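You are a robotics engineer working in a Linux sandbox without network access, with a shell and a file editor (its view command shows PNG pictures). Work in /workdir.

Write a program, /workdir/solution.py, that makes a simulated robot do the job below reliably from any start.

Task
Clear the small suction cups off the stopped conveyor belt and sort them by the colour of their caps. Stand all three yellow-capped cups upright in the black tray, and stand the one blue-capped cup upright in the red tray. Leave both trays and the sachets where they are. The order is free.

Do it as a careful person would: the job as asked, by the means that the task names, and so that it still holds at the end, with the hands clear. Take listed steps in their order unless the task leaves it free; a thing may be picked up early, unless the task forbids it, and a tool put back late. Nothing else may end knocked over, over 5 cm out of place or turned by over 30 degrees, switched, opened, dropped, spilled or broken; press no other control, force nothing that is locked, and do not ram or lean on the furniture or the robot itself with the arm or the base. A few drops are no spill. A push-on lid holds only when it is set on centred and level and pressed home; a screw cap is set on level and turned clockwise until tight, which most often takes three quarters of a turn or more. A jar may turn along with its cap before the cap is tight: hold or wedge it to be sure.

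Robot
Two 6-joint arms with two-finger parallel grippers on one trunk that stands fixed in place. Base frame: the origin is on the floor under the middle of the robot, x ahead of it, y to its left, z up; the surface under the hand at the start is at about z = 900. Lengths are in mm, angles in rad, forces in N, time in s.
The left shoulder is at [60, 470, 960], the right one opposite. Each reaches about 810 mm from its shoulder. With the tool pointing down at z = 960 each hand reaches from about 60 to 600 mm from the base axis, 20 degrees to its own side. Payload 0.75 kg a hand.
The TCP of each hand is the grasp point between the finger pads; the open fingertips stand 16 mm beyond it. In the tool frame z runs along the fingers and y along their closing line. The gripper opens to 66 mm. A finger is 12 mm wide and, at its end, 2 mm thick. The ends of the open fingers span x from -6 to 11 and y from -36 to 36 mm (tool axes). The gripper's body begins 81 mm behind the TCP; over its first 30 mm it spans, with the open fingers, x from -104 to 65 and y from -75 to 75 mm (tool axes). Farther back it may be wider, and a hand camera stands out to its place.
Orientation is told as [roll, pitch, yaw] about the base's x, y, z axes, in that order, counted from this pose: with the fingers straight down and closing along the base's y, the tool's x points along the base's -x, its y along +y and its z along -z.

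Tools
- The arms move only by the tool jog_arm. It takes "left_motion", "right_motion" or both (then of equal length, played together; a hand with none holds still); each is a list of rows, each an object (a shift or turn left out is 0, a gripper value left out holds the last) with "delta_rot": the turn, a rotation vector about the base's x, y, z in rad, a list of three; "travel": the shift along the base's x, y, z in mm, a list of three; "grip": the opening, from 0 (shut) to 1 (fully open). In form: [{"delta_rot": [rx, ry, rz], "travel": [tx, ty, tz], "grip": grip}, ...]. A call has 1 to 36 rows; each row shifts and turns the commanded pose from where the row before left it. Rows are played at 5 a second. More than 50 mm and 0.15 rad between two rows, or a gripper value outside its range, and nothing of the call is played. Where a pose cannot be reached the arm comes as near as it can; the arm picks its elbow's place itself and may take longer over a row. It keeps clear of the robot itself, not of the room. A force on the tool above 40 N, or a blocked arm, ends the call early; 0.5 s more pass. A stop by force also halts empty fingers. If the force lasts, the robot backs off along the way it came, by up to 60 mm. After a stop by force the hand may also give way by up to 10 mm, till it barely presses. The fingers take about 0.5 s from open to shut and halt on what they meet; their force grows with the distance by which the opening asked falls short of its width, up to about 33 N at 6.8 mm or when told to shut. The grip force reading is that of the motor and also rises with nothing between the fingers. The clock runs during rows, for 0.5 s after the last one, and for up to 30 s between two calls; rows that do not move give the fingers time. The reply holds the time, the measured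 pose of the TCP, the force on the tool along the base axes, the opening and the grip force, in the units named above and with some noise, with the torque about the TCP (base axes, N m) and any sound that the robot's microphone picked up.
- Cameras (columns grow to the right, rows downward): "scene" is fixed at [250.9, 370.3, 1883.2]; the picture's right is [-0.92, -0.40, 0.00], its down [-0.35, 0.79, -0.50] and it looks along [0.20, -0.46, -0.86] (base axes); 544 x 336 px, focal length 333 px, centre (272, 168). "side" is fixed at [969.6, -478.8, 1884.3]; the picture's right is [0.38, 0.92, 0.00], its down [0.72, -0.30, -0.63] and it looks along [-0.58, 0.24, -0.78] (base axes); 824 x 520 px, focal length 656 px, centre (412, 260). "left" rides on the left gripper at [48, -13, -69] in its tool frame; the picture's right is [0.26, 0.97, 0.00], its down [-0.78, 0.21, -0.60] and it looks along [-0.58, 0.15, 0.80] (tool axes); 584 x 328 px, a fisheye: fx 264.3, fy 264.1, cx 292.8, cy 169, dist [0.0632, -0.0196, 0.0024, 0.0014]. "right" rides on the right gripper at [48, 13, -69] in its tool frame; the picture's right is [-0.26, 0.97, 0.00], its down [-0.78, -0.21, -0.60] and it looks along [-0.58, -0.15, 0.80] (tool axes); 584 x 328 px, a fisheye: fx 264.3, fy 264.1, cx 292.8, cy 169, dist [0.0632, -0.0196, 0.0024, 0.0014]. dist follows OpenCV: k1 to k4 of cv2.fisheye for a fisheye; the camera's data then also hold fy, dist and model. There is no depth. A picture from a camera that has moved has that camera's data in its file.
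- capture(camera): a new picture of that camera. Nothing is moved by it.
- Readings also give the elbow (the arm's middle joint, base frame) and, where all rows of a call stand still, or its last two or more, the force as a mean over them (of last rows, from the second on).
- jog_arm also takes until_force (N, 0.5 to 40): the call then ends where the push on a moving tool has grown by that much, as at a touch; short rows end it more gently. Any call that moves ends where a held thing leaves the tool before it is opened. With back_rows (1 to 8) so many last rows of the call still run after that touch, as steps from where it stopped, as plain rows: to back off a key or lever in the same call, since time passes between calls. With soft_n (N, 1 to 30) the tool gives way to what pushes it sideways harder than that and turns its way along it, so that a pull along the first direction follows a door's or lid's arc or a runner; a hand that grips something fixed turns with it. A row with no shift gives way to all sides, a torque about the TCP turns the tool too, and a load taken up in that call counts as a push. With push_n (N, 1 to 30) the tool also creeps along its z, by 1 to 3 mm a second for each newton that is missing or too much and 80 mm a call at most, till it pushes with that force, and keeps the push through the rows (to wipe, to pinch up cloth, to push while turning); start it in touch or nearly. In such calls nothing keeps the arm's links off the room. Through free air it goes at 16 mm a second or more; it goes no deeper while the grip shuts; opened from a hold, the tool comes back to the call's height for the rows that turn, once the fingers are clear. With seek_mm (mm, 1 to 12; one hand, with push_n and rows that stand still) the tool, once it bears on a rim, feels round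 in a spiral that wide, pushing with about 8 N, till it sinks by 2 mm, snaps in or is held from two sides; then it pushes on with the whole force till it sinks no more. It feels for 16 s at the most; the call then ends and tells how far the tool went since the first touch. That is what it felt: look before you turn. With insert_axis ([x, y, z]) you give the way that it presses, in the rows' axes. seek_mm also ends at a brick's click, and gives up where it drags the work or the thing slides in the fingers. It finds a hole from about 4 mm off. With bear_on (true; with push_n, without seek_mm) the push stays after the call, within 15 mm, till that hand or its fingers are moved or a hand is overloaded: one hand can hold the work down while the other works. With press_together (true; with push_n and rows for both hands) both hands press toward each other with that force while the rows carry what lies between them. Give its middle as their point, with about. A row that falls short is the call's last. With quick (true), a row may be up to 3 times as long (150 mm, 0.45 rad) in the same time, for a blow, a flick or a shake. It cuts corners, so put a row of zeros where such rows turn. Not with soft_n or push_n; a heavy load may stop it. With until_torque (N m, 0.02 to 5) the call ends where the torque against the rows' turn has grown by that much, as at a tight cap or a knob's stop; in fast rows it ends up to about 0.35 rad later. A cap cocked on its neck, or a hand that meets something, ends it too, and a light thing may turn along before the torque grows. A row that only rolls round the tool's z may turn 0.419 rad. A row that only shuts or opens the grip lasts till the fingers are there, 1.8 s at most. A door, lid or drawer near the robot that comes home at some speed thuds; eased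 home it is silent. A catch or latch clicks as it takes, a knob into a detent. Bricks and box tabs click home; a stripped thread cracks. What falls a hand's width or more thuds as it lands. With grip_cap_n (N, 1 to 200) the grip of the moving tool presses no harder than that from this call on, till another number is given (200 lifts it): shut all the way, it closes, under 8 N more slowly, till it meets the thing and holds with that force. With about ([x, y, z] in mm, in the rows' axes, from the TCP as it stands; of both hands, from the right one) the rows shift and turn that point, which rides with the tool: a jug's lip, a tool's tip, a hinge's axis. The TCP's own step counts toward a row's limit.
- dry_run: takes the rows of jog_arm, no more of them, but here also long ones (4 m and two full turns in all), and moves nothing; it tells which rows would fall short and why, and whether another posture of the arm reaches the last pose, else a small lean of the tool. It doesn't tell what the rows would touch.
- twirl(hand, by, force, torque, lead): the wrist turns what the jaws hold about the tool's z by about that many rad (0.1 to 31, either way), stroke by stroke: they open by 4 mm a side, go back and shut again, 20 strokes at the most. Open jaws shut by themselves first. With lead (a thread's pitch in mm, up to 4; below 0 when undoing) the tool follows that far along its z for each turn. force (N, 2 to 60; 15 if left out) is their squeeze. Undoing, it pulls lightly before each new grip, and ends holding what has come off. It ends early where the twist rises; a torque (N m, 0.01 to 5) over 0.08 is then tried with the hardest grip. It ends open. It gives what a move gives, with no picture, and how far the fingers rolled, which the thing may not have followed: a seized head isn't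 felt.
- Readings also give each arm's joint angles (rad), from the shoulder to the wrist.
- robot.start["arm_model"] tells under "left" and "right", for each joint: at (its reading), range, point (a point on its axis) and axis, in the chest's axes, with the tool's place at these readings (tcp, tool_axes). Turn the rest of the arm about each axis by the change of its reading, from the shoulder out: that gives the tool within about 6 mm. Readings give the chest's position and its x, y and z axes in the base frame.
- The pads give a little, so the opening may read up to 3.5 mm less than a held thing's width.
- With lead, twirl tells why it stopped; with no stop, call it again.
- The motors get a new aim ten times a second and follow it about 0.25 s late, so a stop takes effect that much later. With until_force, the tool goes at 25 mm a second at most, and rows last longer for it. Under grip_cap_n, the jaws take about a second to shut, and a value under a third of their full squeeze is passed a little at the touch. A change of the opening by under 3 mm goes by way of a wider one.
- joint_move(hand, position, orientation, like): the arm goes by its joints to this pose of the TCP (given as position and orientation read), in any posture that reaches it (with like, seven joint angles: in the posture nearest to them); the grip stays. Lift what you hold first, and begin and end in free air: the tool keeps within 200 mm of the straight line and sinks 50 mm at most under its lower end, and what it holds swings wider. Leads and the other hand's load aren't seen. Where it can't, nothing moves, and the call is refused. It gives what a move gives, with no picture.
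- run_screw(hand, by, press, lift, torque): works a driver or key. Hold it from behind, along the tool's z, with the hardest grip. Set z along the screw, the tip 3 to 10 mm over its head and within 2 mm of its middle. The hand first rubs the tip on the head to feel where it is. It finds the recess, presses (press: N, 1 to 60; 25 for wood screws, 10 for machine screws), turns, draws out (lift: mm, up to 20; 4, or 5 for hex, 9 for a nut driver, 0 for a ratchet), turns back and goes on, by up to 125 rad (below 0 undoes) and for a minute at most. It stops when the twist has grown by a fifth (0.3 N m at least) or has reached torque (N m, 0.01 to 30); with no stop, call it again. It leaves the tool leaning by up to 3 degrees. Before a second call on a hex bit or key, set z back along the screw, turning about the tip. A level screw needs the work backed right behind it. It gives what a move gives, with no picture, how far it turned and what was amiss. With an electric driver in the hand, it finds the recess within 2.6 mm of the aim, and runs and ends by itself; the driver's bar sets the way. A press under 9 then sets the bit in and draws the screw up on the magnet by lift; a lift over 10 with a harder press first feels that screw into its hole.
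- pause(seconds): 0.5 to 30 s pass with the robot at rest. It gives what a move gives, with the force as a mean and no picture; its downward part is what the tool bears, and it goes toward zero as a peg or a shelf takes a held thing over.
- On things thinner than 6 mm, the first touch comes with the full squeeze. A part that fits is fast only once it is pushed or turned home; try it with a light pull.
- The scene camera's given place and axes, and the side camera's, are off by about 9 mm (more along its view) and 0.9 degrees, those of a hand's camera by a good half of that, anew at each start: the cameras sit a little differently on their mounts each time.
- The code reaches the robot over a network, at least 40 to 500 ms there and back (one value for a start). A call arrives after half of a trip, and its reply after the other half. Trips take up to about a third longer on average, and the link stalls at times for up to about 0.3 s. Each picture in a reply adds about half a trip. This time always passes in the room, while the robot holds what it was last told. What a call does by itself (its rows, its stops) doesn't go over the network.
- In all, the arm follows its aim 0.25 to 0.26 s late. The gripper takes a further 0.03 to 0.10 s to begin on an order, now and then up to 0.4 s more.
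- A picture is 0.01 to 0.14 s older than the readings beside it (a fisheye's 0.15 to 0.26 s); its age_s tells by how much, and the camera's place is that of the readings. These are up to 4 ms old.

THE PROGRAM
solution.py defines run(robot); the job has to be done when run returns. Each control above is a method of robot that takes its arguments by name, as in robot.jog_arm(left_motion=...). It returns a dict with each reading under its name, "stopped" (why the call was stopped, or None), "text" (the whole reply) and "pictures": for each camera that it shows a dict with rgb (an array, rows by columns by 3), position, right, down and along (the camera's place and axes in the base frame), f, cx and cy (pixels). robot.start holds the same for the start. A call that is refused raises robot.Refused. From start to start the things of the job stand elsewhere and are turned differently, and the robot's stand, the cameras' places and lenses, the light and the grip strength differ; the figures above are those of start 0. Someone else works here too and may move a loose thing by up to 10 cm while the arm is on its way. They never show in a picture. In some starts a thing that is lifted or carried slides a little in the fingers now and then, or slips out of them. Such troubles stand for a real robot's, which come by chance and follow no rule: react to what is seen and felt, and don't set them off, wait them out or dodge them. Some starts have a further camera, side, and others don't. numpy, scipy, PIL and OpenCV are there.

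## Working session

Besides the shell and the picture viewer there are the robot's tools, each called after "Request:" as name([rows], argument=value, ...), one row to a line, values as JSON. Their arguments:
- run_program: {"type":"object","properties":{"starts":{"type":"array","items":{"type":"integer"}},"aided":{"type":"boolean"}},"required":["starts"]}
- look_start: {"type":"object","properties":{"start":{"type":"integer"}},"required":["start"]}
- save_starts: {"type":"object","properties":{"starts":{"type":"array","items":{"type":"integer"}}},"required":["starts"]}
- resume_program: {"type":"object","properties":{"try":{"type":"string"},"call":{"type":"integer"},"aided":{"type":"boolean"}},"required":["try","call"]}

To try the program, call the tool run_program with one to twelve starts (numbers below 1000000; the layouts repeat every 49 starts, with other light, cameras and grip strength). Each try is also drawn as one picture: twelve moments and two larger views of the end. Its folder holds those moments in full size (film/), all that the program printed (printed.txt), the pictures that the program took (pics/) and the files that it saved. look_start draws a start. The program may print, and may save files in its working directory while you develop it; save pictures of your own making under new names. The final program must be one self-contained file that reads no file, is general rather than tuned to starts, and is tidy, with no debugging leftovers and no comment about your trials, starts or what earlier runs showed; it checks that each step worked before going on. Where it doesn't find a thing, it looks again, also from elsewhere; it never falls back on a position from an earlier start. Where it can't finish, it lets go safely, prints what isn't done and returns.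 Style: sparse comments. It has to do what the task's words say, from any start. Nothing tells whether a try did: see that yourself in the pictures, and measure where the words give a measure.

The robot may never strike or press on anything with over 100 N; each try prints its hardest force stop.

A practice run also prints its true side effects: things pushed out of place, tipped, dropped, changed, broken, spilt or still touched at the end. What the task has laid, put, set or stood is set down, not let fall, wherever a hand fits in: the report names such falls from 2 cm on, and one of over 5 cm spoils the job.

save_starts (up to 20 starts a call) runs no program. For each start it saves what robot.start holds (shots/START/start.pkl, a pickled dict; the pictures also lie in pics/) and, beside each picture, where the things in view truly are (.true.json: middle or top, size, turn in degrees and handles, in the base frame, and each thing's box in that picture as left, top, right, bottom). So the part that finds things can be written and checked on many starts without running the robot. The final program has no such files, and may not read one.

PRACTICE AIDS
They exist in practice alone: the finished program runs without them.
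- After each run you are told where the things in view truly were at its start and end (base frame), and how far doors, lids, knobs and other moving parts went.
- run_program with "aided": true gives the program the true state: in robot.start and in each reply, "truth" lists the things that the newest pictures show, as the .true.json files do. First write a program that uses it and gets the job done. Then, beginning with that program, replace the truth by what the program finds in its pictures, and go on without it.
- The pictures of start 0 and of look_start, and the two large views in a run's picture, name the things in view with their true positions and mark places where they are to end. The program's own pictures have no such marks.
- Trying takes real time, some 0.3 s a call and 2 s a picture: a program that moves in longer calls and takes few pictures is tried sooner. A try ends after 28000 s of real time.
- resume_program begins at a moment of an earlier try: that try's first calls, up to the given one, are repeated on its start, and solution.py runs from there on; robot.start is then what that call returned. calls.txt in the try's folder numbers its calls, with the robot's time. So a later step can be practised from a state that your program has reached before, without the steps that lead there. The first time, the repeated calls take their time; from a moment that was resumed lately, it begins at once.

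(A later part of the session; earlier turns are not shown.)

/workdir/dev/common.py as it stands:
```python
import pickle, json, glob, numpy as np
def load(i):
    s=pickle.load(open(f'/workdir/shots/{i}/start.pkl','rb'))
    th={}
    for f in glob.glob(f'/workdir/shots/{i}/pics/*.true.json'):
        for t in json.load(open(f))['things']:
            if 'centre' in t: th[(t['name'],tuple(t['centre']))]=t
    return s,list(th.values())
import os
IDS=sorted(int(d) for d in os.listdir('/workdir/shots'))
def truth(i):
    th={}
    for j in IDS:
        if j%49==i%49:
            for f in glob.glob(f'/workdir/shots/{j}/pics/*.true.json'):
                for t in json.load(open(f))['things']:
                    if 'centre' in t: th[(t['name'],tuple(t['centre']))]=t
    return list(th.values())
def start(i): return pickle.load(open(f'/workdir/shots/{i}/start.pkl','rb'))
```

View /workdir/dev/m.png

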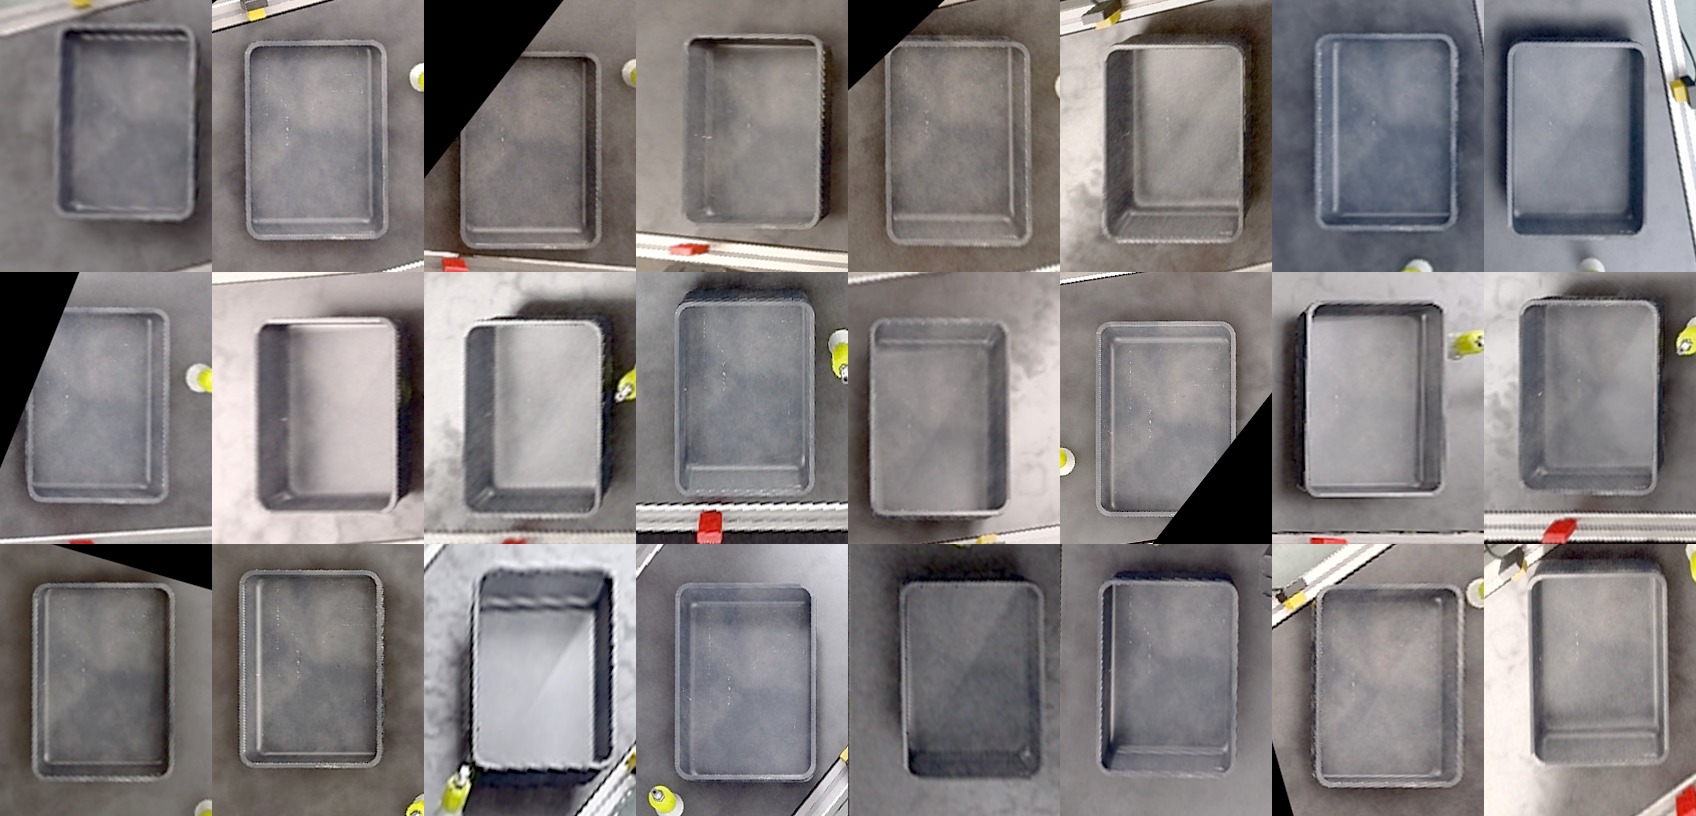

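```bash
mkdir -p /workdir/src; cd /workdir/src; cat > 10_base.py <<'E'
"""Sort the suction cups on the belt into two trays by the colour of their caps."""
from dataclasses import dataclass

import cv2
import numpy as np
from scipy.optimize import least_squares
from scipy.spatial.transform import Rotation

UP = np.array([0.0, 0.0, 1.0])
HANDS = ("left", "right")
COUNT = {"yellow": 3, "blue": 1}
TRAY_OF = {"yellow": "black", "blue": "red"}

BELT_Z = 900.0
AREA = ((330.0, 770.0), (-640.0, 640.0))
TRAY_SIZE = {"black": (170.0, 240.0), "red": (140.0, 200.0)}
RIM_HEIGHT, RIM_WIDTH, TRAY_FLOOR = 28.0, 8.0, 4.0
CUP_HEIGHT, SKIRT_RADIUS, CAP_RADIUS, CAP_MIDDLE = 43.0, 18.0, 14.0, 21.0


def unit(v):
    return v / np.linalg.norm(v, axis=-1, keepdims=True)


def dist(a, b):
    return float(np.linalg.norm(np.asarray(a)[:2] - np.asarray(b)[:2]))


def turn(rotvec):
    return Rotation.from_rotvec(rotvec).as_matrix()


def turn2(angle):
    c, s = np.cos(angle), np.sin(angle)
    return np.array([[c, -s], [s, c]])


def lifted(xy, z):
    xy = np.asarray(xy, float)[..., :2]
    return np.concatenate([xy, np.broadcast_to(z, xy.shape[:-1])[..., None]], -1)


class View:
    """A picture with its camera; axes holds right, down and along as rows."""

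    def __init__(self, picture):
        self.rgb = np.asarray(picture["rgb"])
        self.position = np.array(picture["position"], float)
        axes = np.array([picture[k] for k in ("right", "down", "along")], float)
        u, _, vt = np.linalg.svd(axes)
        self.axes = u @ vt
        self.focal = np.array([picture["f"], picture.get("fy", picture["f"])], float)
        self.centre = np.array([picture["cx"], picture["cy"]], float) - 0.5
        self.fisheye = np.array(picture["dist"], float) if picture.get("model") == "fisheye" else None

    def _bend(self, angle):
        return angle * np.polyval(np.r_[self.fisheye[::-1], 1.0], angle * angle)

    def project(self, points):
        c = (points - self.position) @ self.axes.T
        if self.fisheye is None:
            return self.centre + self.focal * c[..., :2] / np.maximum(c[..., 2:], 1e-3)
        r = np.linalg.norm(c[..., :2], axis=-1, keepdims=True) + 1e-9
        angle = np.minimum(np.arctan2(r, c[..., 2:]), 1.6)
        return self.centre + self.focal * c[..., :2] * self._bend(angle) / r

    def rays(self, pixels):
        m = (np.asarray(pixels, float) - self.centre) / self.focal
        if self.fisheye is None:
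            return unit(lifted(m, 1.0)) @ self.axes
        r = np.linalg.norm(m, axis=-1, keepdims=True) + 1e-9
        table = np.linspace(0, 1.6, 400)
        angle = np.interp(r, self._bend(table), table)
        return np.concatenate([m / r * np.sin(angle), np.cos(angle)], -1) @ self.axes

    def on_plane(self, pixels, z):
        rays = self.rays(pixels)
        return self.position + rays * (z - self.position[2]) / np.minimum(rays[..., 2:], -1e-3)

    def sample(self, image, points):
        return sample(image, self.project(points))


def sample(image, pixels):
    grid = np.float32(pixels).reshape(-1, pixels.shape[-2], 2)
    values = cv2.remap(np.float32(image), grid, None, cv2.INTER_LINEAR, borderValue=0)
    return values.reshape(pixels.shape[:-1] + image.shape[2:])


def colour_map(rgb, colour):
    """How much of each pixel has that colour, from 0 to 1."""
    r, g, b = np.moveaxis(cv2.GaussianBlur(np.float32(rgb), (0, 0), 0.6), -1, 0)
    if colour == "yellow":
        value = (np.minimum(1.25 * r, g) - b - 3 * np.maximum(r - 1.1 * g, 0)) / (g + 12)
    elif colour == "blue":
        value = (np.minimum(b, 4 * (b - g) + r) - r) / (b + 12) - 0.1
    else:
        value = (r - np.maximum(g, b)) / (r + 12) + 0.1
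    return np.clip((value - 0.25) / 0.3, 0, 1)


def log_brightness(rgb):
    return np.log(np.float32(rgb).mean(axis=2) + 10)


E
cat > 20_fixed.py <<'E'
@dataclass
class Tray:
    colour: str
    xy: np.ndarray
    yaw: float
    score: float = 0.0

    def local(self, points):
        return (np.asarray(points)[..., :2] - self.xy) @ turn2(self.yaw)

    def depth(self, points):
        """How far points lie inside the outer edge of the rim; negative outside."""
        over = np.abs(self.local(points)) - np.array(TRAY_SIZE[self.colour]) / 2
        return -np.linalg.norm(np.maximum(over, 0), axis=-1) - np.minimum(over.max(axis=-1), 0)


def plane_grid(area, step, z):
    xs, ys = (np.arange(lo, hi, step) for lo, hi in area)
    return lifted(np.stack(np.meshgrid(xs, ys), -1), z)


def find_caps(view, colour):
    """Places of cap-sized patches of a colour, the most cap-like first."""
    step = 2.0
    grid = plane_grid(AREA, step, BELT_Z + CAP_MIDDLE - 2)
    flat = view.sample(colour_map(view.rgb, colour), grid)
    found = []
    for _ in range(8):
        smooth = cv2.GaussianBlur(flat, (0, 0), 9 / step)
        _, peak, _, (col, row) = cv2.minMaxLoc(smooth)
        if peak < 0.3:
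            break
        spot = grid[row, col]
        ray = unit(spot - view.position)
        half_length = min(9 * np.hypot(*ray[:2]) / -ray[2], 20)
        for _ in range(3):
            offset = grid[..., :2] - spot[:2]
            along = np.clip(offset @ unit(ray[:2]), -half_length, half_length)
            apart = np.linalg.norm(offset - along[..., None] * unit(ray[:2]), axis=-1)
            weight = flat * (apart < CAP_RADIUS + 6)
            spot = (grid * weight[..., None]).sum(axis=(0, 1)) / weight.sum()
        share = weight.sum() * step ** 2 / (np.pi * CAP_RADIUS ** 2 + 4 * CAP_RADIUS * half_length)
        spill = flat[(apart > CAP_RADIUS + 6) & (apart < CAP_RADIUS + 14)].mean()
        flat[apart < CAP_RADIUS + 7] = 0
        if share > 0.3 and spill < 0.3:
            found.append((spot[:2], share))
    return sorted(found, key=lambda item: -item[1])


def rim_scores(flat, valid, size, step):
    """Evidence for an axis-parallel rim round each pixel, and the share of that rim in view."""
    total, seen = np.zeros_like(flat), np.zeros_like(flat)
    for axis in (0, 1):
        across, along = size[axis], size[1 - axis]
        piece = int((along - 50) / 2 / step) | 1
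        box = (1, piece) if axis == 0 else (piece, 1)

        def moved(image, by_across, by_along=0.0):
            by = (by_across, by_along) if axis == 0 else (by_along, by_across)
            matrix = np.float32([[1, 0, -by[0] / step], [0, 1, -by[1] / step]])
            return cv2.warpAffine(image, matrix, image.shape[::-1])

        both = moved(valid, -8) * moved(valid, 8)
        cover = cv2.blur(both, box)
        rise, fall = (cv2.blur((flat - moved(flat, d)) * both, box) / (cover + 0.05) for d in (-7, 7))
        ridge = np.tanh(np.maximum(rise + fall, 0) / 0.25)
        sharp = np.tanh(np.maximum(np.minimum(rise, fall), 0) / 0.06)
        edge = np.tanh(np.maximum(np.abs(rise), np.abs(fall)) / 0.15)
        line = (ridge + sharp + edge) / 3 * cover
        for side in (-1, 1):
            for half in (-1, 1):
                at = (side * (across - RIM_WIDTH) / 2, half * (along - 50) / 4)
                total += moved(line, *at) / 8
                seen += moved(cover, *at) / 8
    return total, seen


def find_tray(view, visible, colour, near=None):
    """Search places and turns for the best rim of the tray's size; visible masks the picture."""
    step = 2.5
    if near is None:
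        middle, yaws = np.mean(AREA, axis=1), np.radians(np.arange(0, 180, 3))
        radius = AREA[1][1] + 20
    else:
        middle, yaws, radius = near.xy, near.yaw + np.radians(np.arange(-24, 25, 3)), 290
    red = colour_map(view.rgb, "red")
    visible = np.float32(visible)
    for other in COUNT:
        visible = visible * (cv2.dilate(colour_map(view.rgb, other), np.ones((3, 3))) < 0.5)
    local = plane_grid(((-radius, radius),) * 2, step, 0)[..., :2]
    layers = view.sample(np.dstack([log_brightness(view.rgb), visible, red * visible]),
                         lifted(middle + local, BELT_Z + RIM_HEIGHT))
    size = TRAY_SIZE[colour]
    inner = tuple(int((s - 10) / step) | 1 for s in size)
    outer = tuple(int((s + 50) / step) | 1 for s in size)
    best = None
    for yaw in yaws:
        places = middle + local @ turn2(yaw).T
        matrix = cv2.getRotationMatrix2D((radius / step,) * 2, np.degrees(yaw), 1)
        flat, valid, reds = cv2.split(cv2.warpAffine(layers, matrix, layers.shape[1::-1]))
        total, seen = rim_scores(flat, np.float32(valid > 0.99), size, step)
        score = total / (0.25 + 0.75 * seen)
        reds_inside = cv2.blur(reds, inner)
        redness = reds_inside / (cv2.blur(valid, inner) + 0.02)
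        if colour == "red":
            round_it = cv2.blur(reds, outer) * np.prod(outer) / np.prod(inner) - reds_inside
            score = (0.5 + 0.5 * score) * redness ** 2 - 0.15 * round_it * (redness > 0)
        else:
            score = score - redness
        for k, (lo, hi) in enumerate(AREA):
            score[(places[..., k] < lo + 60) | (places[..., k] > hi - 60)] = 0
        if near is not None:
            score[np.linalg.norm(local, axis=-1) > 135] = 0
        _, peak, _, (col, row) = cv2.minMaxLoc(np.float32(score))
        if best is None or peak > best.score:
            best = Tray(colour, places[row, col], yaw, peak)
    return best


E
cd ../dev; cat > lib.py <<'E'
import glob
for _f in sorted(glob.glob('/workdir/src/[0-9]*.py')): exec(compile(open(_f).read(),_f,'exec'))
E
cat > t1.py <<'E'
from common import *
from lib import *
import time,sys
np.set_printoptions(precision=1,suppress=True,linewidth=200)
from multiprocessing import Pool
cv2.setNumThreads(1)
def one(i):
    out=[]
    s=start(i); th=truth(i)
    for c in ('scene','side'):
        v=View(s['pictures'][c]); errs=[];extra=[];miss=0;sh=[]
        for col in COUNT:
            T=[np.array(t['centre'][:2]) for t in th if col in t['name']]
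            F=find_caps(v,col)
            for k,(p,share) in enumerate(F):
                j=int(np.argmin([dist(p,t) for t in T]))
                if k<COUNT[col] and dist(p,T[j])<50: errs.append(p-T[j]); sh.append(share)
                else: extra.append((col,p.round(),round(share,2)))
        errs=np.array(errs); m=errs.mean(0)
        t0=time.time(); o=[]
        for col in ('black','red'):
            T=[t for t in th if col in t['name']]
            r=find_tray(v,np.ones(v.rgb.shape[:2]),col)
            if T: e=r.xy-T[0]['centre'][:2]-m; ey=(np.degrees(r.yaw)-T[0]['yaw']+90)%180-90
            else: e=np.zeros(2);ey=0
            o.append((np.linalg.norm(e),ey,r.score))
        out.append((i,c,len(errs),m,np.abs(errs-m).max(),min(sh),max(sh),extra,o,time.time()-t0))
    return out
R=sum(Pool(2).map(one,IDS[:int(sys.argv[1])]),[])
for i,c,n,m,sp,lo,hi,extra,o,t in R:
    if n!=4 or extra or sp>5 or o[0][0]>9 or o[1][0]>9 or abs(o[0][1])>4 or abs(o[1][1])>4 or o[0][2]<0.5: print(i,c,n,m,round(sp,1),round(lo,2),extra,np.round(o,2).tolist(),round(t,1))
print('shift',np.percentile([np.linalg.norm(r[3]) for r in R],[50,90,100]),'share',np.round([min(r[5] for r in R),max(r[6] for r in R)],2).tolist())
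o=np.array([r[8] for r in R]); print(np.percentile(np.abs(o),[0,10,50,90,100],axis=0).round(2).reshape(5,-1).tolist())
E
time python3 t1.py 20
```

```text
0 scene 3 [ 5.2 24.6] 3.1 0.63 [] [[3.73, 0.0, 0.7], [6.0, 0.0, 0.74]] 9.1
3 scene 4 [-8.5 11. ] 5.0 0.75 [] [[16.99, -1.0, 0.66], [28.38, 0.0, 0.67]] 7.0
3 side 4 [-9.1  5.9] 1.5 0.76 [] [[712.14, 80.0, 0.64], [3.52, 0.0, 0.73]] 8.6
4 scene 4 [10.7 -3. ] 0.7 0.86 [('yellow', array([ 704., -199.]), np.float64(0.34))] [[4.47, 1.0, 0.69], [4.57, 0.0, 0.75]] 8.9
4 side 4 [-18.8   0. ] 1.4 0.63 [('blue', array([ 608., -134.]), np.float64(0.38))] [[3.86, 1.0, 0.63], [6.17, 0.0, 0.57]] 8.9
5 scene 4 [  4.5 -10.7] 1.9 0.67 [] [[2.14, 2.0, 0.73], [26.81, 0.0, 0.71]] 8.7
5 side 4 [-7.6 10. ] 2.1 0.6 [] [[633.82, -4.0, 0.61], [3.51, 0.0, 0.75]] 6.5
6 scene 4 [-12.9   0.6] 1.1 0.62 [] [[56.74, 0.0, 0.7], [3.79, 1.0, 0.77]] 6.5
7 scene 4 [-5.9 -5.7] 1.1 0.61 [] [[10.35, -2.0, 0.73], [2.58, 0.0, 0.73]] 6.6
8 side 4 [16.1 -0.2] 1.4 0.65 [] [[12.48, 1.0, 0.72], [3.99, -2.0, 0.76]] 7.3
9 side 4 [-6.3 -7.7] 1.3 0.68 [] [[10.17, 0.0, 0.66], [9.17, 0.0, 0.77]] 8.5
10 scene 4 [13.9 -6.8] 1.5 0.55 [] [[8.81, 0.0, 0.65], [10.87, 2.0, 0.43]] 7.7
11 scene 4 [-4.2  2.5] 1.9 0.58 [] [[11.27, 1.0, 0.7], [7.48, -1.0, 0.74]] 9.0
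11 side 4 [ -7.7 -13.9] 0.9 0.74 [] [[48.42, 88.0, 0.69], [3.83, -1.0, 0.75]] 9.1
12 scene 4 [-7.5 -5. ] 3.2 0.72 [] [[746.71, -84.0, 0.66], [3.53, 0.0, 0.75]] 8.6
12 side 4 [-4.5 -3.1] 1.0 0.66 [] [[13.3, 0.0, 0.72], [4.84, 0.0, 0.73]] 7.4
13 scene 4 [  4.5 -14. ] 1.6 0.71 [] [[27.58, 0.0, 0.69], [6.57, 0.0, 0.75]] 9.0
13 side 4 [ 3.7 -1.4] 0.4 0.77 [] [[26.14, 0.0, 0.67], [4.15, 0.0, 0.76]] 8.1
14 scene 4 [-1.2 -0.1] 2.4 0.68 [] [[22.95, 0.0, 0.74], [1.35, 0.0, 0.68]] 6.3
14 side 4 [-9.1 -2.2] 3.0 0.64 [] [[48.79, 0.0, 0.62], [6.24, 0.0, 0.74]] 7.2
17 scene 4 [-6.8  5.8] 3.0 0.35 [] [[24.57, -1.0, 0.62], [6.17, -1.0, 0.74]] 6.7
17 side 4 [-5.5 -9. ] 1.3 0.49 [] [[1.94, -1.0, 0.68], [3.51, 5.0, 0.69]] 6.8
18 scene 4 [10.1 -8.4] 3.2 0.78 [] [[9.42, 3.0, 0.71], [6.79, 3.0, 0.73]] 6.9
18 side 4 [ 3.5 -4.4] 1.3 0.76 [] [[46.13, -90.0, 0.75], [6.85, 3.0, 0.74]] 7.3
19 scene 4 [-17.9   3.2] 1.7 0.7 [] [[829.31, 76.0, 0.65], [0.79, 0.0, 0.74]] 8.8
shift [11.3 22.  27.9] share [0.35, 1.11]
[[1.94, 0.0, 0.59, 0.79, 0.0, 0.43], [3.35, 0.0, 0.63, 2.52, 0.0, 0.69], [8.04, 1.0, 0.68, 4.7, 0.0, 0.75], [114.45, 76.4, 0.73, 7.65, 3.0, 0.8], [829.31, 90.0, 0.8, 28.38, 5.0, 0.83]]
real	2m56.854s
user	5m25.817s
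sys	0m1.566s
```

```bash
cd /workdir/src; python3 - <<'E'
s=open('20_fixed.py').read()
a=s.index('def rim_scores'); 
s=s[:a]+'''def edge_field(flat, valid):
    """Edge direction as a complex number of doubled angle, near 1 in size on a clear edge."""
    smooth = cv2.GaussianBlur(flat, (0, 0), 0.6)
    gradient = (cv2.Sobel(smooth, cv2.CV_32F, 1, 0) + 1j * cv2.Sobel(smooth, cv2.CV_32F, 0, 1)) / 8
    return gradient ** 2 / (np.abs(gradient) ** 2 + 0.025 ** 2) * valid


def outline_kernel(size, yaw, inset, width, step):
    """A rounded rectangle's band, with its normals' doubled angle, and the face within it."""
    corner = 22.0
    local = plane_grid(((-60 * step, 60.5 * step),) * 2, step, 0)[..., :2] @ turn2(yaw)
    over = np.abs(local) - np.array(size) / 2 + corner
    outside = np.linalg.norm(np.maximum(over, 0), axis=-1) + np.minimum(over.max(axis=-1), 0) - corner
    normal = np.where(over.max(axis=-1, keepdims=True) > 0, np.maximum(over, 0),
                      over == over.max(axis=-1, keepdims=True)) * np.sign(local)
    angle = np.arctan2(normal[..., 1], normal[..., 0]) + yaw
    band = np.clip((width / 2 - np.abs(outside + inset)) / step + 0.5, 0, 1)
    face = np.clip(0.5 - (outside + inset - width / 2) / step, 0, 1)
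    return band / band.sum(), np.exp(2j * angle), face / face.sum()


def correlate(image, kernel):
    return cv2.filter2D(np.float32(image), -1, np.float32(kernel), borderType=cv2.BORDER_CONSTANT)


def find_tray(view, visible, colour, near=None):
    """Match the outlines of the rim and the floor over places and turns; visible masks the picture."""
    step = 2.5
    if near is None:
        area, yaws = [(lo - 60, hi + 60) for lo, hi in AREA], np.radians(np.arange(0, 180, 6))
    else:
        area, yaws = [(c - 270, c + 270) for c in near.xy], near.yaw + np.radians(np.arange(-18, 19, 3))
    visible = np.float32(visible)
    for other in COUNT:
        visible = visible * (cv2.dilate(colour_map(view.rgb, other), np.ones((3, 3))) < 0.5)
    layers = np.dstack([log_brightness(view.rgb), visible, colour_map(view.rgb, "red")])
    planes = []
    for z, inset, width, weight in ((RIM_HEIGHT, 4, 11, 0.65), (2, 10, 9, 0.35)):
        places = plane_grid(area, step, BELT_Z + z)
        flat, valid, red = cv2.split(view.sample(layers, places))
        valid = cv2.erode(np.float32(valid > 0.99), np.ones((5, 5)))
        planes.append((edge_field(flat, valid), valid, red * valid, inset, width, weight))
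    allowed = np.ones(places.shape[:2], bool)
    for k, (lo, hi) in enumerate(area):
        allowed &= (places[..., k] > lo + 120) & (places[..., k] < hi - 120)
    best = None
    for yaw in yaws:
        score = 0
        for field, valid, red, inset, width, weight in planes:
            band, normal, face = outline_kernel(TRAY_SIZE[colour], yaw, inset, width, step)
            edges = correlate(field.real, band * normal.real) + correlate(field.imag, band * normal.imag)
            edges /= 0.3 + 0.7 * correlate(valid, band)
            redness = correlate(red, face) / (correlate(valid, face) + 0.03)
            score = score + weight * (redness ** 2 * (0.6 + edges) / 1.6 if colour == "red" else edges - redness)
        _, peak, _, (col, row) = cv2.minMaxLoc(score * allowed)
        if best is None or peak > best.score:
            best = Tray(colour, places[row, col, :2], yaw, peak)
    return best if near is not None else find_tray(view, visible, colour, best)


'''
s=s.replace("share > 0.3 and","share > 0.25 and")
open('20_fixed.py','w').write(s)
E
cd ../dev; time python3 t1.py 20
```

```text
1 side 4 [-7.9 11.8] 1.0 0.7 [('yellow', array([ 679., -164.]), np.float64(0.27))] [[5.8, -1.0, 0.63], [4.81, 1.0, 0.75]] 7.0
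3 scene 4 [-8.5 11. ] 5.0 0.75 [] [[16.25, -1.0, 0.61], [16.69, 0.0, 0.62]] 7.1
4 scene 4 [10.7 -3. ] 0.7 0.86 [('yellow', array([ 704., -199.]), np.float64(0.34))] [[1.91, 1.0, 0.73], [2.7, 0.0, 0.72]] 7.7
4 side 4 [-18.8   0. ] 1.4 0.63 [('blue', array([ 608., -134.]), np.float64(0.38))] [[29.0, 1.0, 0.72], [1.17, 0.0, 0.57]] 6.6
7 side 4 [19.9 11.4] 1.9 0.72 [('yellow', array([ 711., -229.]), np.float64(0.29))] [[6.62, -2.0, 0.68], [2.08, 0.0, 0.77]] 6.9
11 scene 4 [-4.2  2.5] 1.9 0.58 [] [[5.92, 1.0, 0.74], [9.52, -1.0, 0.71]] 7.4
12 scene 4 [-7.5 -5. ] 3.2 0.72 [] [[41.35, 3.0, 0.55], [3.53, 0.0, 0.71]] 7.7
13 scene 4 [  4.5 -14. ] 1.6 0.71 [] [[14.56, 0.0, 0.51], [6.86, 0.0, 0.72]] 7.8
14 side 4 [-9.1 -2.2] 3.0 0.64 [] [[13.04, 0.0, 0.57], [2.43, 0.0, 0.7]] 6.6
16 scene 4 [ 0.6 26. ] 4.0 0.62 [] [[11.68, 1.0, 0.72], [4.0, 0.0, 0.76]] 7.3
18 scene 4 [10.1 -8.4] 3.2 0.78 [] [[7.89, 3.0, 0.55], [10.91, 0.0, 0.68]] 6.3
19 scene 4 [-17.9   3.2] 1.7 0.7 [] [[11.01, 1.0, 0.54], [5.2, 0.0, 0.7]] 8.3
shift [11.3 22.  27.9] share [0.29, 1.11]
[[0.91, 0.0, 0.51, 0.71, 0.0, 0.45], [1.85, 0.0, 0.55, 1.73, 0.0, 0.63], [4.75, 1.0, 0.65, 4.32, 0.0, 0.72], [13.19, 2.1, 0.72, 7.47, 1.1, 0.76], [41.35, 3.0, 0.76, 16.69, 3.0, 0.78]]
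real	2m53.747s
user	5m12.975s
sys	0m0.719s
```

```bash
cd /workdir/dev; cat > z5.py <<'E'
from common import *
from lib import *
import sys
ims=[]
for a in sys.argv[1:]:
    i,c=a.split(':'); i=int(i)
    s=start(i); v=View(s['pictures'][c]); t=[t for t in truth(i) if 'black' in t['name']][0]
    r=find_tray(v,np.ones(v.rgb.shape[:2]),'black')
    g=plane_grid([(x-200,x+200) for x in t['centre'][:2]],1,928)
    im=np.ascontiguousarray((255*(v.sample(v.rgb,g)/255)**0.6).astype(np.uint8))
    im[np.abs(r.depth(g))<0.5]=(255,0,0)
    im[np.abs(Tray('black',np.array(t['centre'][:2]),np.radians(t['yaw'])).depth(g))<0.5]=(0,255,0)
    ims.append(im)
cv2.imwrite('m.png',np.hstack(ims)[...,::-1])
E
python3 z5.py 4:side 12:scene 3:scene 13:scene
```

```text
(no output)
```

View /workdir/dev/m.png

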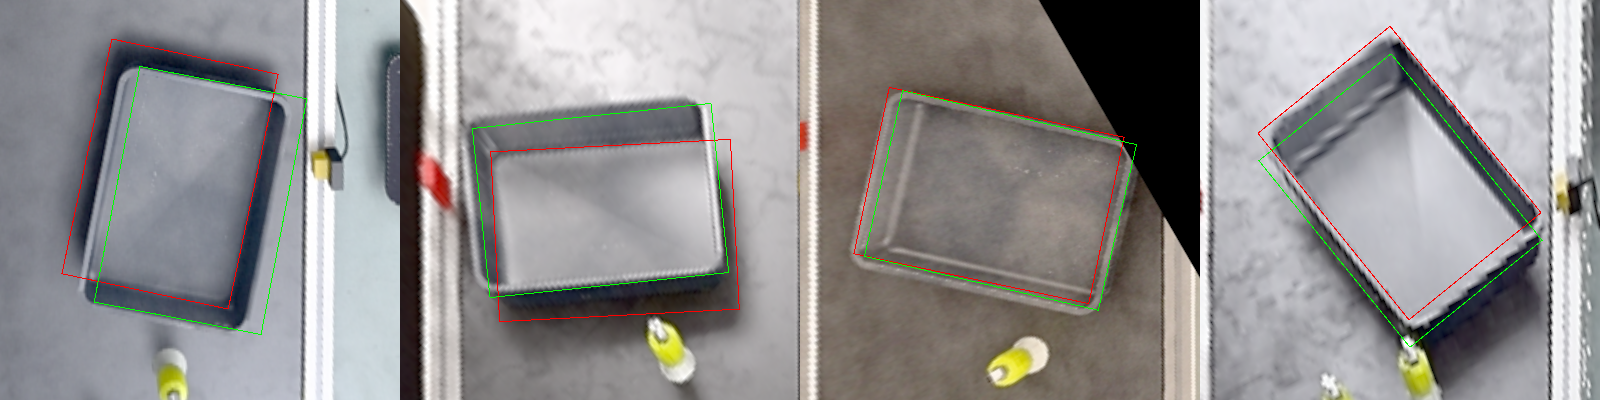

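```bash
cd /workdir/dev; cat > z6.py <<'E'
from common import *
from lib import *
np.set_printoptions(precision=2,suppress=True,linewidth=220)
ins=np.arange(-12,25,2.)
acc={}
for i in IDS[:49]:
    s=start(i); th=truth(i); T=[t for t in th if 'black' in t['name']]
    if not T: continue
    t=T[0]
    for c in ('side',):
        v=View(s['pictures'][c]); L=log_brightness(v.rgb)
        Y=np.array([x['centre'][:2] for x in th if 'yellow' in x['name']])
        F=np.array([p for p,_ in find_caps(v,'yellow')[:3]]); m=F.mean(0)-Y.mean(0)
        r=find_tray(v,np.ones(L.shape),'black',Tray('black',t['centre'][:2]+m,np.radians(t['yaw'])))
        if dist(r.xy,t['centre'][:2]+m)>6: continue
        for ax in (0,1):
            for sg in (-1,1):
                n=turn2(r.yaw)[:,ax]*sg; tt=turn2(r.yaw)[:,1-ax]; sz=TRAY_SIZE['black']
                mid=r.xy+n*sz[ax]/2; d=v.position[:2]-mid; par=(d@n)/(v.position[2]-900)*28
                kind='near' if par>16 else 'far' if par<-16 else 'mid' if abs(par)<8 else None
                if not kind: continue
                P=mid-ins[:,None,None]*n+np.linspace(-1,1,30)[None,:,None]*(sz[1-ax]/2-40)*tt
                for z in (28,4 if kind=='far' else 0):
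                    g=(v.sample(L,lifted(P-n,900+z))-v.sample(L,lifted(P+n,900+z))).mean(1)/2
                    acc.setdefault((kind,z),[]).append(g)
print(ins)
for k,a in sorted(acc.items()):
    a=np.array(a); print(k,len(a)); print('  mean',(np.tanh(a/0.025)).mean(0)); print('  abs ',np.abs(np.tanh(a/0.025)).mean(0))
E
time python3 z6.py
```

```text
[-12. -10.  -8.  -6.  -4.  -2.   0.   2.   4.   6.   8.  10.  12.  14.  16.  18.  20.  22.  24.]
('far', 4) 41
  mean [-0.3  -0.16 -0.31 -0.31 -0.23 -0.16 -0.03  0.22  0.33  0.28  0.22  0.1   0.19  0.19  0.07 -0.08 -0.06 -0.    0.11]
  abs  [0.5  0.35 0.32 0.37 0.46 0.45 0.52 0.64 0.7  0.75 0.85 0.83 0.83 0.77 0.49 0.38 0.34 0.33 0.3 ]
('far', 28) 41
  mean [-0.2  -0.24 -0.19 -0.1  -0.2  -0.09 -0.13 -0.35 -0.36 -0.53 -0.34 -0.13 -0.19 -0.22 -0.24 -0.26 -0.22  0.17  0.32]
  abs  [0.32 0.31 0.34 0.41 0.55 0.81 0.9  0.85 0.85 0.72 0.54 0.32 0.28 0.25 0.36 0.38 0.47 0.59 0.65]
('mid', 0) 46
  mean [-0.5  -0.36 -0.3  -0.15 -0.19 -0.23 -0.1  -0.27 -0.32 -0.03  0.39  0.51  0.42  0.23  0.1   0.19  0.25  0.31  0.36]
  abs  [0.65 0.71 0.81 0.8  0.85 0.94 0.92 0.81 0.84 0.85 0.86 0.86 0.87 0.76 0.62 0.53 0.44 0.42 0.4 ]
('mid', 28) 46
  mean [-0.47 -0.48 -0.39 -0.17 -0.04  0.05  0.01 -0.16 -0.34 -0.27  0.17  0.25  0.41  0.51  0.33  0.2   0.2   0.28  0.34]
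  abs  [0.59 0.6  0.65 0.74 0.86 0.89 0.95 0.96 0.88 0.88 0.83 0.72 0.75 0.7  0.61 0.61 0.47 0.44 0.41]
('near', 0) 25
  mean [-0.74 -0.87 -0.92 -0.89 -0.91 -0.92 -0.85 -0.82 -0.47 -0.1   0.36  0.33  0.14  0.52  0.45  0.6   0.5   0.49  0.22]
  abs  [0.82 0.87 0.92 0.89 0.91 0.92 0.85 0.82 0.72 0.78 0.77 0.78 0.83 0.73 0.76 0.86 0.9  0.85 0.76]
('near', 28) 25
  mean [ 0.35  0.3   0.65  0.67  0.6   0.46  0.23 -0.09 -0.31 -0.1   0.13  0.2   0.11  0.13  0.12  0.1   0.09  0.05  0.05]
  abs  [0.78 0.75 0.8  0.91 0.9  0.94 0.89 0.75 0.58 0.47 0.23 0.21 0.14 0.13 0.13 0.11 0.1  0.08 0.08]
real	0m42.747s
user	0m41.843s
sys	0m0.934s
```

```bash
cd /workdir/src; python3 - <<'E'
s=open('20_fixed.py').read()
a=s.index('def edge_field'); 
s=s[:a]+'''def edge_field(flat, step):
    """Edge direction as a complex number of doubled angle, near 1 in size on a clear edge."""
    smooth = cv2.GaussianBlur(flat, (0, 0), 1.5 / step)
    gradient = (cv2.Sobel(smooth, cv2.CV_32F, 1, 0) + 1j * cv2.Sobel(smooth, cv2.CV_32F, 0, 1)) / (8 * step)
    return gradient ** 2 / (np.abs(gradient) ** 2 + 0.01 ** 2)


def rim_kernel(size, yaw, step):
    """The band of a tray's rim, its normals' doubled angle, and the face that it encloses."""
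    corner, reach = 20.0, np.ceil(np.hypot(*size) / 2 / step) * step
    local = plane_grid(((-reach, reach + step / 2),) * 2, step, 0)[..., :2] @ turn2(yaw)
    over = np.abs(local) - np.array(size) / 2 + corner
    outside = np.linalg.norm(np.maximum(over, 0), axis=-1) + np.minimum(over.max(axis=-1), 0) - corner
    normal = np.where(over.max(axis=-1, keepdims=True) > 0, np.maximum(over, 0),
                      over == over.max(axis=-1, keepdims=True)) * np.sign(local)
    band = np.clip((RIM_WIDTH / 2 + 2 - np.abs(outside + RIM_WIDTH / 2)) / step + 0.5, 0, 1)
    face = np.clip(0.5 - outside / step, 0, 1)
    return band / band.sum(), np.exp(2j * (np.arctan2(normal[..., 1], normal[..., 0]) + yaw)), face / face.sum()


def correlate(image, kernel):
    return cv2.filter2D(np.float32(image), -1, np.float32(kernel), borderType=cv2.BORDER_CONSTANT)


def match_tray(view, layers, colour, area, yaws, step):
    """The best match of a tray whose middle lies in the area; its outline shows at the rim and at the foot."""
    wide = [(lo - 140, hi + 140) for lo, hi in area]
    field = valid = red = 0
    for z in (BELT_Z + RIM_HEIGHT, BELT_Z - 2):
        places = plane_grid(wide, step, z)
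        flat, seen, reds = cv2.split(view.sample(layers, places))
        seen = cv2.erode(np.float32(seen > 0.99), np.ones((3, 3))) / 2
        field, valid, red = field + edge_field(flat, step) * seen, valid + seen, red + reds * seen
    inner = (slice(int(140 / step), -int(140 / step)),) * 2
    best = None
    for yaw in yaws:
        band, normal, face = rim_kernel(TRAY_SIZE[colour], yaw, step)
        edges = correlate(field.real, band * normal.real) + correlate(field.imag, band * normal.imag)
        edges /= 0.3 + 0.7 * correlate(valid, band)
        redness = correlate(red, face) / (correlate(valid, face) + 0.03)
        score = redness ** 2 * (0.6 + edges) / 1.6 if colour == "red" else edges - redness
        _, peak, _, (col, row) = cv2.minMaxLoc(score[inner])
        if best is None or peak > best.score:
            best = Tray(colour, places[inner][row, col, :2], yaw, peak)
    return best


def find_tray(view, visible, colour, near=None):
    """Find a tray in the visible part of a picture: anywhere, or near where it last stood."""
    for other in COUNT:
        visible = visible & (cv2.dilate(colour_map(view.rgb, other), np.ones((3, 3))) < 0.5)
    layers = np.dstack([log_brightness(view.rgb), visible, colour_map(view.rgb, "red")])
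    if near is None:
        area, yaws = [(lo + 60, hi - 60) for lo, hi in AREA], np.radians(np.arange(0, 180, 6))
    else:
        area, yaws = [(c - 130, c + 130) for c in near.xy], near.yaw + np.radians(np.arange(-30, 31, 6))
    rough = match_tray(view, layers, colour, area, yaws, 4.0)
    area, yaws = [(c - 40, c + 40) for c in rough.xy], rough.yaw + np.radians(np.arange(-4, 5, 2))
    return match_tray(view, layers, colour, area, yaws, 2.0)


'''
open('20_fixed.py','w').write(s)
s=open('10_base.py').read()
s=s.replace('''        self.rgb = np.asarray(picture["rgb"])
''','''        self.rgb = balanced(picture["rgb"])
''').replace('''class View:''','''def balanced(rgb):
    """Take out the colour cast: most of the room is grey."""
    rgb = np.float32(rgb)
    pixels = rgb[::3, ::3].reshape(-1, 3)
    level = pixels.mean(axis=1)
    pixels = pixels[(level > 30) & (level < 235)]
    if len(pixels) < 100:
        return rgb
    cast = np.median(pixels / pixels.mean(axis=1, keepdims=True), axis=0)
    return rgb / np.clip(cast, 0.8, 1.25)


class View:''')
open('10_base.py','w').write(s)
E
cd ../dev; sed -i 's/np.ones(v.rgb.shape\[:2\])/np.ones(v.rgb.shape[:2],bool)/' t1.py z5.py; sed -i 's/o\[0\]\[2\]<0.5/o[0][2]<0.4/; s/>9 /\>11 /g' t1.py;  time python3 t1.py 80
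```

```text
0 scene 4 [ 4.5 24.4] 3.4 0.34 [('yellow', array([ 702., -209.]), np.float64(0.35))] [[2.21, 1.0, 0.66], [6.27, 2.0, 0.79]] 1.6
0 side 4 [-1.7 -2.1] 0.5 0.73 [('yellow', array([ 692., -251.]), np.float64(0.37))] [[4.25, -1.0, 0.71], [5.88, 0.0, 0.66]] 1.9
1 scene 4 [  7.5 -26.7] 2.0 0.8 [('yellow', array([ 704., -221.]), np.float64(0.32))] [[3.67, 0.0, 0.63], [7.53, 0.0, 0.68]] 1.9
1 side 4 [-7.9 11.7] 1.0 0.69 [('yellow', array([ 679., -164.]), np.float64(0.33))] [[5.28, 0.0, 0.63], [6.04, 0.0, 0.76]] 1.9
2 side 4 [5.1 8.1] 1.2 0.73 [('yellow', array([ 698., -169.]), np.float64(0.39))] [[4.95, 1.0, 0.58], [7.99, 0.0, 0.75]] 1.8
3 scene 4 [-8.8 11. ] 4.9 0.9 [] [[10.05, -1.0, 0.66], [15.87, 0.0, 0.6]] 1.9
4 side 4 [-18.8   0.1] 1.5 0.67 [] [[27.09, 1.0, 0.7], [2.23, 0.0, 0.63]] 2.0
5 side 4 [-7.6  9.7] 2.3 0.66 [] [[38.37, -2.0, 0.61], [1.7, 0.0, 0.74]] 2.1
7 side 4 [19.8 11.4] 1.8 0.73 [('yellow', array([ 711., -228.]), np.float64(0.31))] [[5.09, -2.0, 0.62], [4.09, -1.0, 0.75]] 1.9
9 side 4 [-6.3 -7.8] 1.0 0.71 [('yellow', array([ 685., -294.]), np.float64(0.37))] [[5.85, 0.0, 0.57], [4.78, 0.0, 0.78]] 1.9
11 scene 4 [-4.2  2.6] 1.4 0.65 [('yellow', array([ 692., -247.]), np.float64(0.38))] [[2.83, 1.0, 0.77], [9.13, -3.0, 0.69]] 1.9
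11 side 4 [ -7.9 -13.9] 0.8 0.8 [('yellow', array([ 687., -259.]), np.float64(0.3))] [[6.02, 1.0, 0.72], [4.25, -1.0, 0.72]] 1.9
13 scene 4 [  4.5 -14.2] 1.7 0.69 [] [[14.29, 1.0, 0.51], [4.89, 1.0, 0.71]] 1.7
14 side 4 [-9.1 -2.4] 3.1 0.67 [('yellow', array([ 683., -136.]), np.float64(0.28))] [[13.54, -1.0, 0.59], [3.35, 0.0, 0.7]] 1.7
15 side 4 [5.4 8. ] 1.8 0.79 [('yellow', array([ 689., -268.]), np.float64(0.45))] [[4.0, 0.0, 0.53], [6.2, 0.0, 0.72]] 1.8
16 scene 4 [ 0.5 25.9] 4.0 0.61 [] [[11.23, -1.0, 0.68], [5.89, -2.0, 0.72]] 2.0
19 side 4 [-3.1  1.7] 0.9 0.69 [('yellow', array([ 688., -331.]), np.float64(0.39))] [[4.44, 1.0, 0.65], [5.74, 0.0, 0.76]] 2.0
20 scene 3 [3.6 9.5] 1.7 0.64 [] [[3.47, -2.0, 0.48], [2.8, -1.0, 0.14]] 2.0
21 side 4 [  2.4 -10.1] 3.6 0.71 [('yellow', array([ 692., -243.]), np.float64(0.37))] [[8.05, 0.0, 0.56], [2.57, 1.0, 0.71]] 1.8
22 scene 4 [-15.1  -2.8] 2.1 0.67 [('yellow', array([ 676., -297.]), np.float64(0.3))] [[5.86, 0.0, 0.67], [1.17, 0.0, 0.73]] 1.7
22 side 4 [ 4.9 -9.4] 0.9 0.73 [('yellow', array([ 700., -296.]), np.float64(0.34))] [[2.93, 0.0, 0.7], [2.93, 0.0, 0.81]] 1.8
26 scene 4 [8.8 4.1] 1.1 0.62 [('yellow', array([ 707., -246.]), np.float64(0.37))] [[6.87, 0.0, 0.73], [5.12, 2.0, 0.66]] 1.9
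27 scene 4 [15.6 -0.3] 1.9 0.52 [('yellow', array([ 714., -186.]), np.float64(0.32))] [[7.58, 0.0, 0.49], [4.01, 0.0, 0.71]] 1.9
27 side 4 [  0.9 -12.3] 1.0 0.64 [('yellow', array([ 698., -212.]), np.float64(0.32))] [[10.95, 0.0, 0.75], [7.29, 0.0, 0.71]] 2.0
28 scene 4 [10.9 12.5] 0.7 0.69 [('yellow', array([ 705., -219.]), np.float64(0.34))] [[2.0, 0.0, 0.5], [8.25, 1.0, 0.72]] 1.9
29 side 4 [-3.   6.7] 2.7 0.7 [('yellow', array([ 688., -277.]), np.float64(0.29))] [[8.35, 0.0, 0.55], [6.78, 0.0, 0.69]] 1.8
30 scene 4 [ 1.2 17.8] 0.7 0.76 [('yellow', array([ 694., -230.]), np.float64(0.27))] [[2.16, 0.0, 0.65], [15.14, 0.0, 0.65]] 2.0
33 scene 4 [-11.1  -8.3] 3.0 0.68 [('yellow', array([ 683., -248.]), np.float64(0.36))] [[16.39, 1.0, 0.54], [8.13, 0.0, 0.74]] 1.4
39 side 4 [  2.1 -14.4] 0.9 0.79 [('yellow', array([ 695., -209.]), np.float64(0.31))] [[5.16, 1.0, 0.7], [4.77, 2.0, 0.67]] 2.0
41 scene 4 [-1.3  1.1] 1.3 0.69 [('yellow', array([ 690., -185.]), np.float64(0.3))] [[6.66, -2.0, 0.53], [3.18, 0.0, 0.71]] 1.9
41 side 4 [  1. -12.] 2.1 0.65 [('yellow', array([ 692., -205.]), np.float64(0.36))] [[7.08, 0.0, 0.73], [4.11, 0.0, 0.67]] 1.9
42 scene 4 [-8.3  2.9] 2.3 0.59 [] [[11.88, -3.0, 0.57], [5.11, 0.0, 0.74]] 1.9
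43 scene 4 [ 5.5 13.6] 1.1 0.76 [('yellow', array([ 698., -232.]), np.float64(0.29))] [[5.7, 1.0, 0.57], [7.02, 0.0, 0.7]] 1.8
43 side 4 [-6.3 -2.7] 3.8 0.79 [('yellow', array([ 684., -239.]), np.float64(0.29))] [[7.62, -1.0, 0.47], [1.37, -2.0, 0.69]] 1.8
44 scene 4 [-13.4  16.6] 5.1 0.74 [('yellow', array([ 687., -346.]), np.float64(0.38))] [[12.22, -1.0, 0.6], [23.5, 0.0, 0.6]] 1.8
45 side 4 [14.2 -1. ] 0.6 0.83 [('yellow', array([ 706., -196.]), np.float64(0.27))] [[3.24, -1.0, 0.68], [2.45, 0.0, 0.7]] 1.7
46 side 4 [16.3 12.5] 0.8 0.67 [('yellow', array([ 711., -320.]), np.float64(0.36))] [[5.52, 1.0, 0.6], [7.75, 0.0, 0.76]] 1.6
50 scene 4 [-21.8   3.1] 1.7 0.58 [] [[10.48, 0.0, 0.71], [12.12, 0.0, 0.68]] 1.5
50 side 4 [ 9.6 -8.6] 1.4 0.59 [('yellow', array([ 704., -194.]), np.float64(0.42))] [[2.66, 0.0, 0.64], [2.1, 0.0, 0.77]] 2.0
51 side 4 [-4.1 -0.5] 0.9 0.73 [('yellow', array([ 684., -197.]), np.float64(0.35))] [[2.51, 1.0, 0.72], [0.5, 0.0, 0.66]] 1.5
52 scene 4 [2.3 5.3] 4.3 0.88 [] [[12.28, -1.0, 0.61], [11.9, -2.0, 0.62]] 1.8
53 side 4 [ 6.3 -1.4] 1.0 0.75 [('yellow', array([ 700., -187.]), np.float64(0.36))] [[14.08, -1.0, 0.53], [3.47, 0.0, 0.72]] 1.9
54 side 4 [0.6 4.7] 1.2 0.78 [('yellow', array([ 739., -275.]), np.float64(0.41))] [[7.73, 0.0, 0.55], [6.63, 0.0, 0.72]] 2.0
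55 scene 4 [-14.7 -24.2] 1.2 0.5 [] [[11.88, 2.0, 0.52], [7.31, 2.0, 0.68]] 1.9
55 side 4 [7.7 8.3] 1.5 0.56 [('yellow', array([ 700., -226.]), np.float64(0.25))] [[6.86, -2.0, 0.52], [5.54, 0.0, 0.7]] 2.0
56 scene 4 [-9.7  0.8] 1.6 0.86 [] [[0.84, 0.0, 0.46], [12.83, -1.0, 0.67]] 1.9
57 scene 4 [ 1.7 -4.6] 1.1 0.76 [] [[3.07, 2.0, 0.65], [12.0, 0.0, 0.67]] 1.9
57 side 4 [-6.  17.4] 0.8 0.67 [('yellow', array([ 734., -259.]), np.float64(0.31))] [[6.72, 2.0, 0.62], [6.7, 0.0, 0.73]] 1.8
58 side 4 [-0.5 11.1] 1.4 0.65 [('yellow', array([ 687., -264.]), np.float64(0.34))] [[1.76, 0.0, 0.53], [7.26, 0.0, 0.72]] 2.0
59 scene 4 [-4.5 18.5] 1.5 0.74 [] [[8.74, 2.0, 0.63], [15.91, 0.0, 0.62]] 2.0
66 side 4 [ -4.7 -15.6] 0.8 0.62 [('yellow', array([ 681., -266.]), np.float64(0.4))] [[5.64, 1.0, 0.72], [1.54, 1.0, 0.28]] 2.3
71 side 4 [10.9  7.1] 1.4 0.68 [('yellow', array([ 705., -273.]), np.float64(0.37))] [[4.22, 2.0, 0.58], [7.58, 2.0, 0.73]] 1.8
81 scene 4 [-3.8 -7.1] 0.9 0.38 [('yellow', array([ 690., -251.]), np.float64(0.32))] [[6.43, -1.0, 0.69], [5.21, 0.0, 0.67]] 2.0
102 scene 4 [ -7.1 -19. ] 3.6 0.83 [] [[23.44, -3.0, 0.54], [7.53, 0.0, 0.69]] 2.0
102 side 4 [ -7.6 -10.7] 1.4 0.75 [('yellow', array([ 680., -197.]), np.float64(0.29))] [[10.65, -1.0, 0.55], [3.31, 0.0, 0.73]] 2.0
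104 scene 4 [-3.2 -4.4] 1.6 0.71 [('yellow', array([ 690., -246.]), np.float64(0.28))] [[6.94, 0.0, 0.59], [6.08, -2.0, 0.76]] 1.9
104 side 4 [-4.6  4.5] 1.5 0.72 [('yellow', array([ 687., -229.]), np.float64(0.43))] [[2.05, 0.0, 0.49], [4.93, 0.0, 0.73]] 2.0
106 scene 4 [ 4.4 13.6] 1.4 0.77 [] [[5.81, 0.0, 0.69], [11.28, 0.0, 0.69]] 1.7
106 side 4 [-10.4  -6.1] 0.9 0.75 [('yellow', array([ 732., -291.]), np.float64(0.32))] [[6.59, 0.0, 0.59], [2.47, 0.0, 0.76]] 1.8
108 scene 4 [-13.7  -7.7] 2.0 0.66 [('yellow', array([ 682., -201.]), np.float64(0.35))] [[2.4, 2.0, 0.72], [5.52, 0.0, 0.7]] 2.0
109 side 4 [10.3  7.5] 1.1 0.81 [('yellow', array([ 699., -241.]), np.float64(0.28))] [[6.36, -1.0, 0.66], [1.45, -1.0, 0.66]] 2.0
110 scene 4 [10.6 -6.1] 2.6 0.81 [] [[4.77, 2.0, 0.6], [12.11, 2.0, 0.72]] 1.9
110 side 4 [-9.1 11. ] 1.2 0.85 [] [[6.63, 0.0, 0.58], [11.34, 0.0, 0.66]] 1.9
111 scene 4 [-41.3  -9.7] 3.1 0.85 [('blue', array([ 549., -117.]), np.float64(0.29))] [[13.55, -1.0, 0.61], [15.76, -1.0, 0.73]] 1.8
114 scene 4 [13.  28.8] 3.8 0.62 [] [[12.36, 1.0, 0.65], [11.21, 0.0, 0.7]] 1.8
117 side 4 [-4.8  3.9] 0.6 0.72 [('yellow', array([ 686., -324.]), np.float64(0.36))] [[4.46, 1.0, 0.64], [6.75, 0.0, 0.73]] 2.0
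shift [11.6 22.1 42.4] share [0.34, 1.1]
[[0.84, 0.0, 0.46, 0.42, 0.0, 0.14], [2.46, 0.0, 0.53, 2.44, 0.0, 0.63], [5.49, 1.0, 0.64, 5.19, 0.0, 0.69], [10.5, 2.0, 0.72, 9.21, 2.0, 0.75], [38.37, 3.0, 0.77, 23.5, 3.0, 0.81]]
real	2m50.030s
user	5m29.958s
sys	0m1.851s
```

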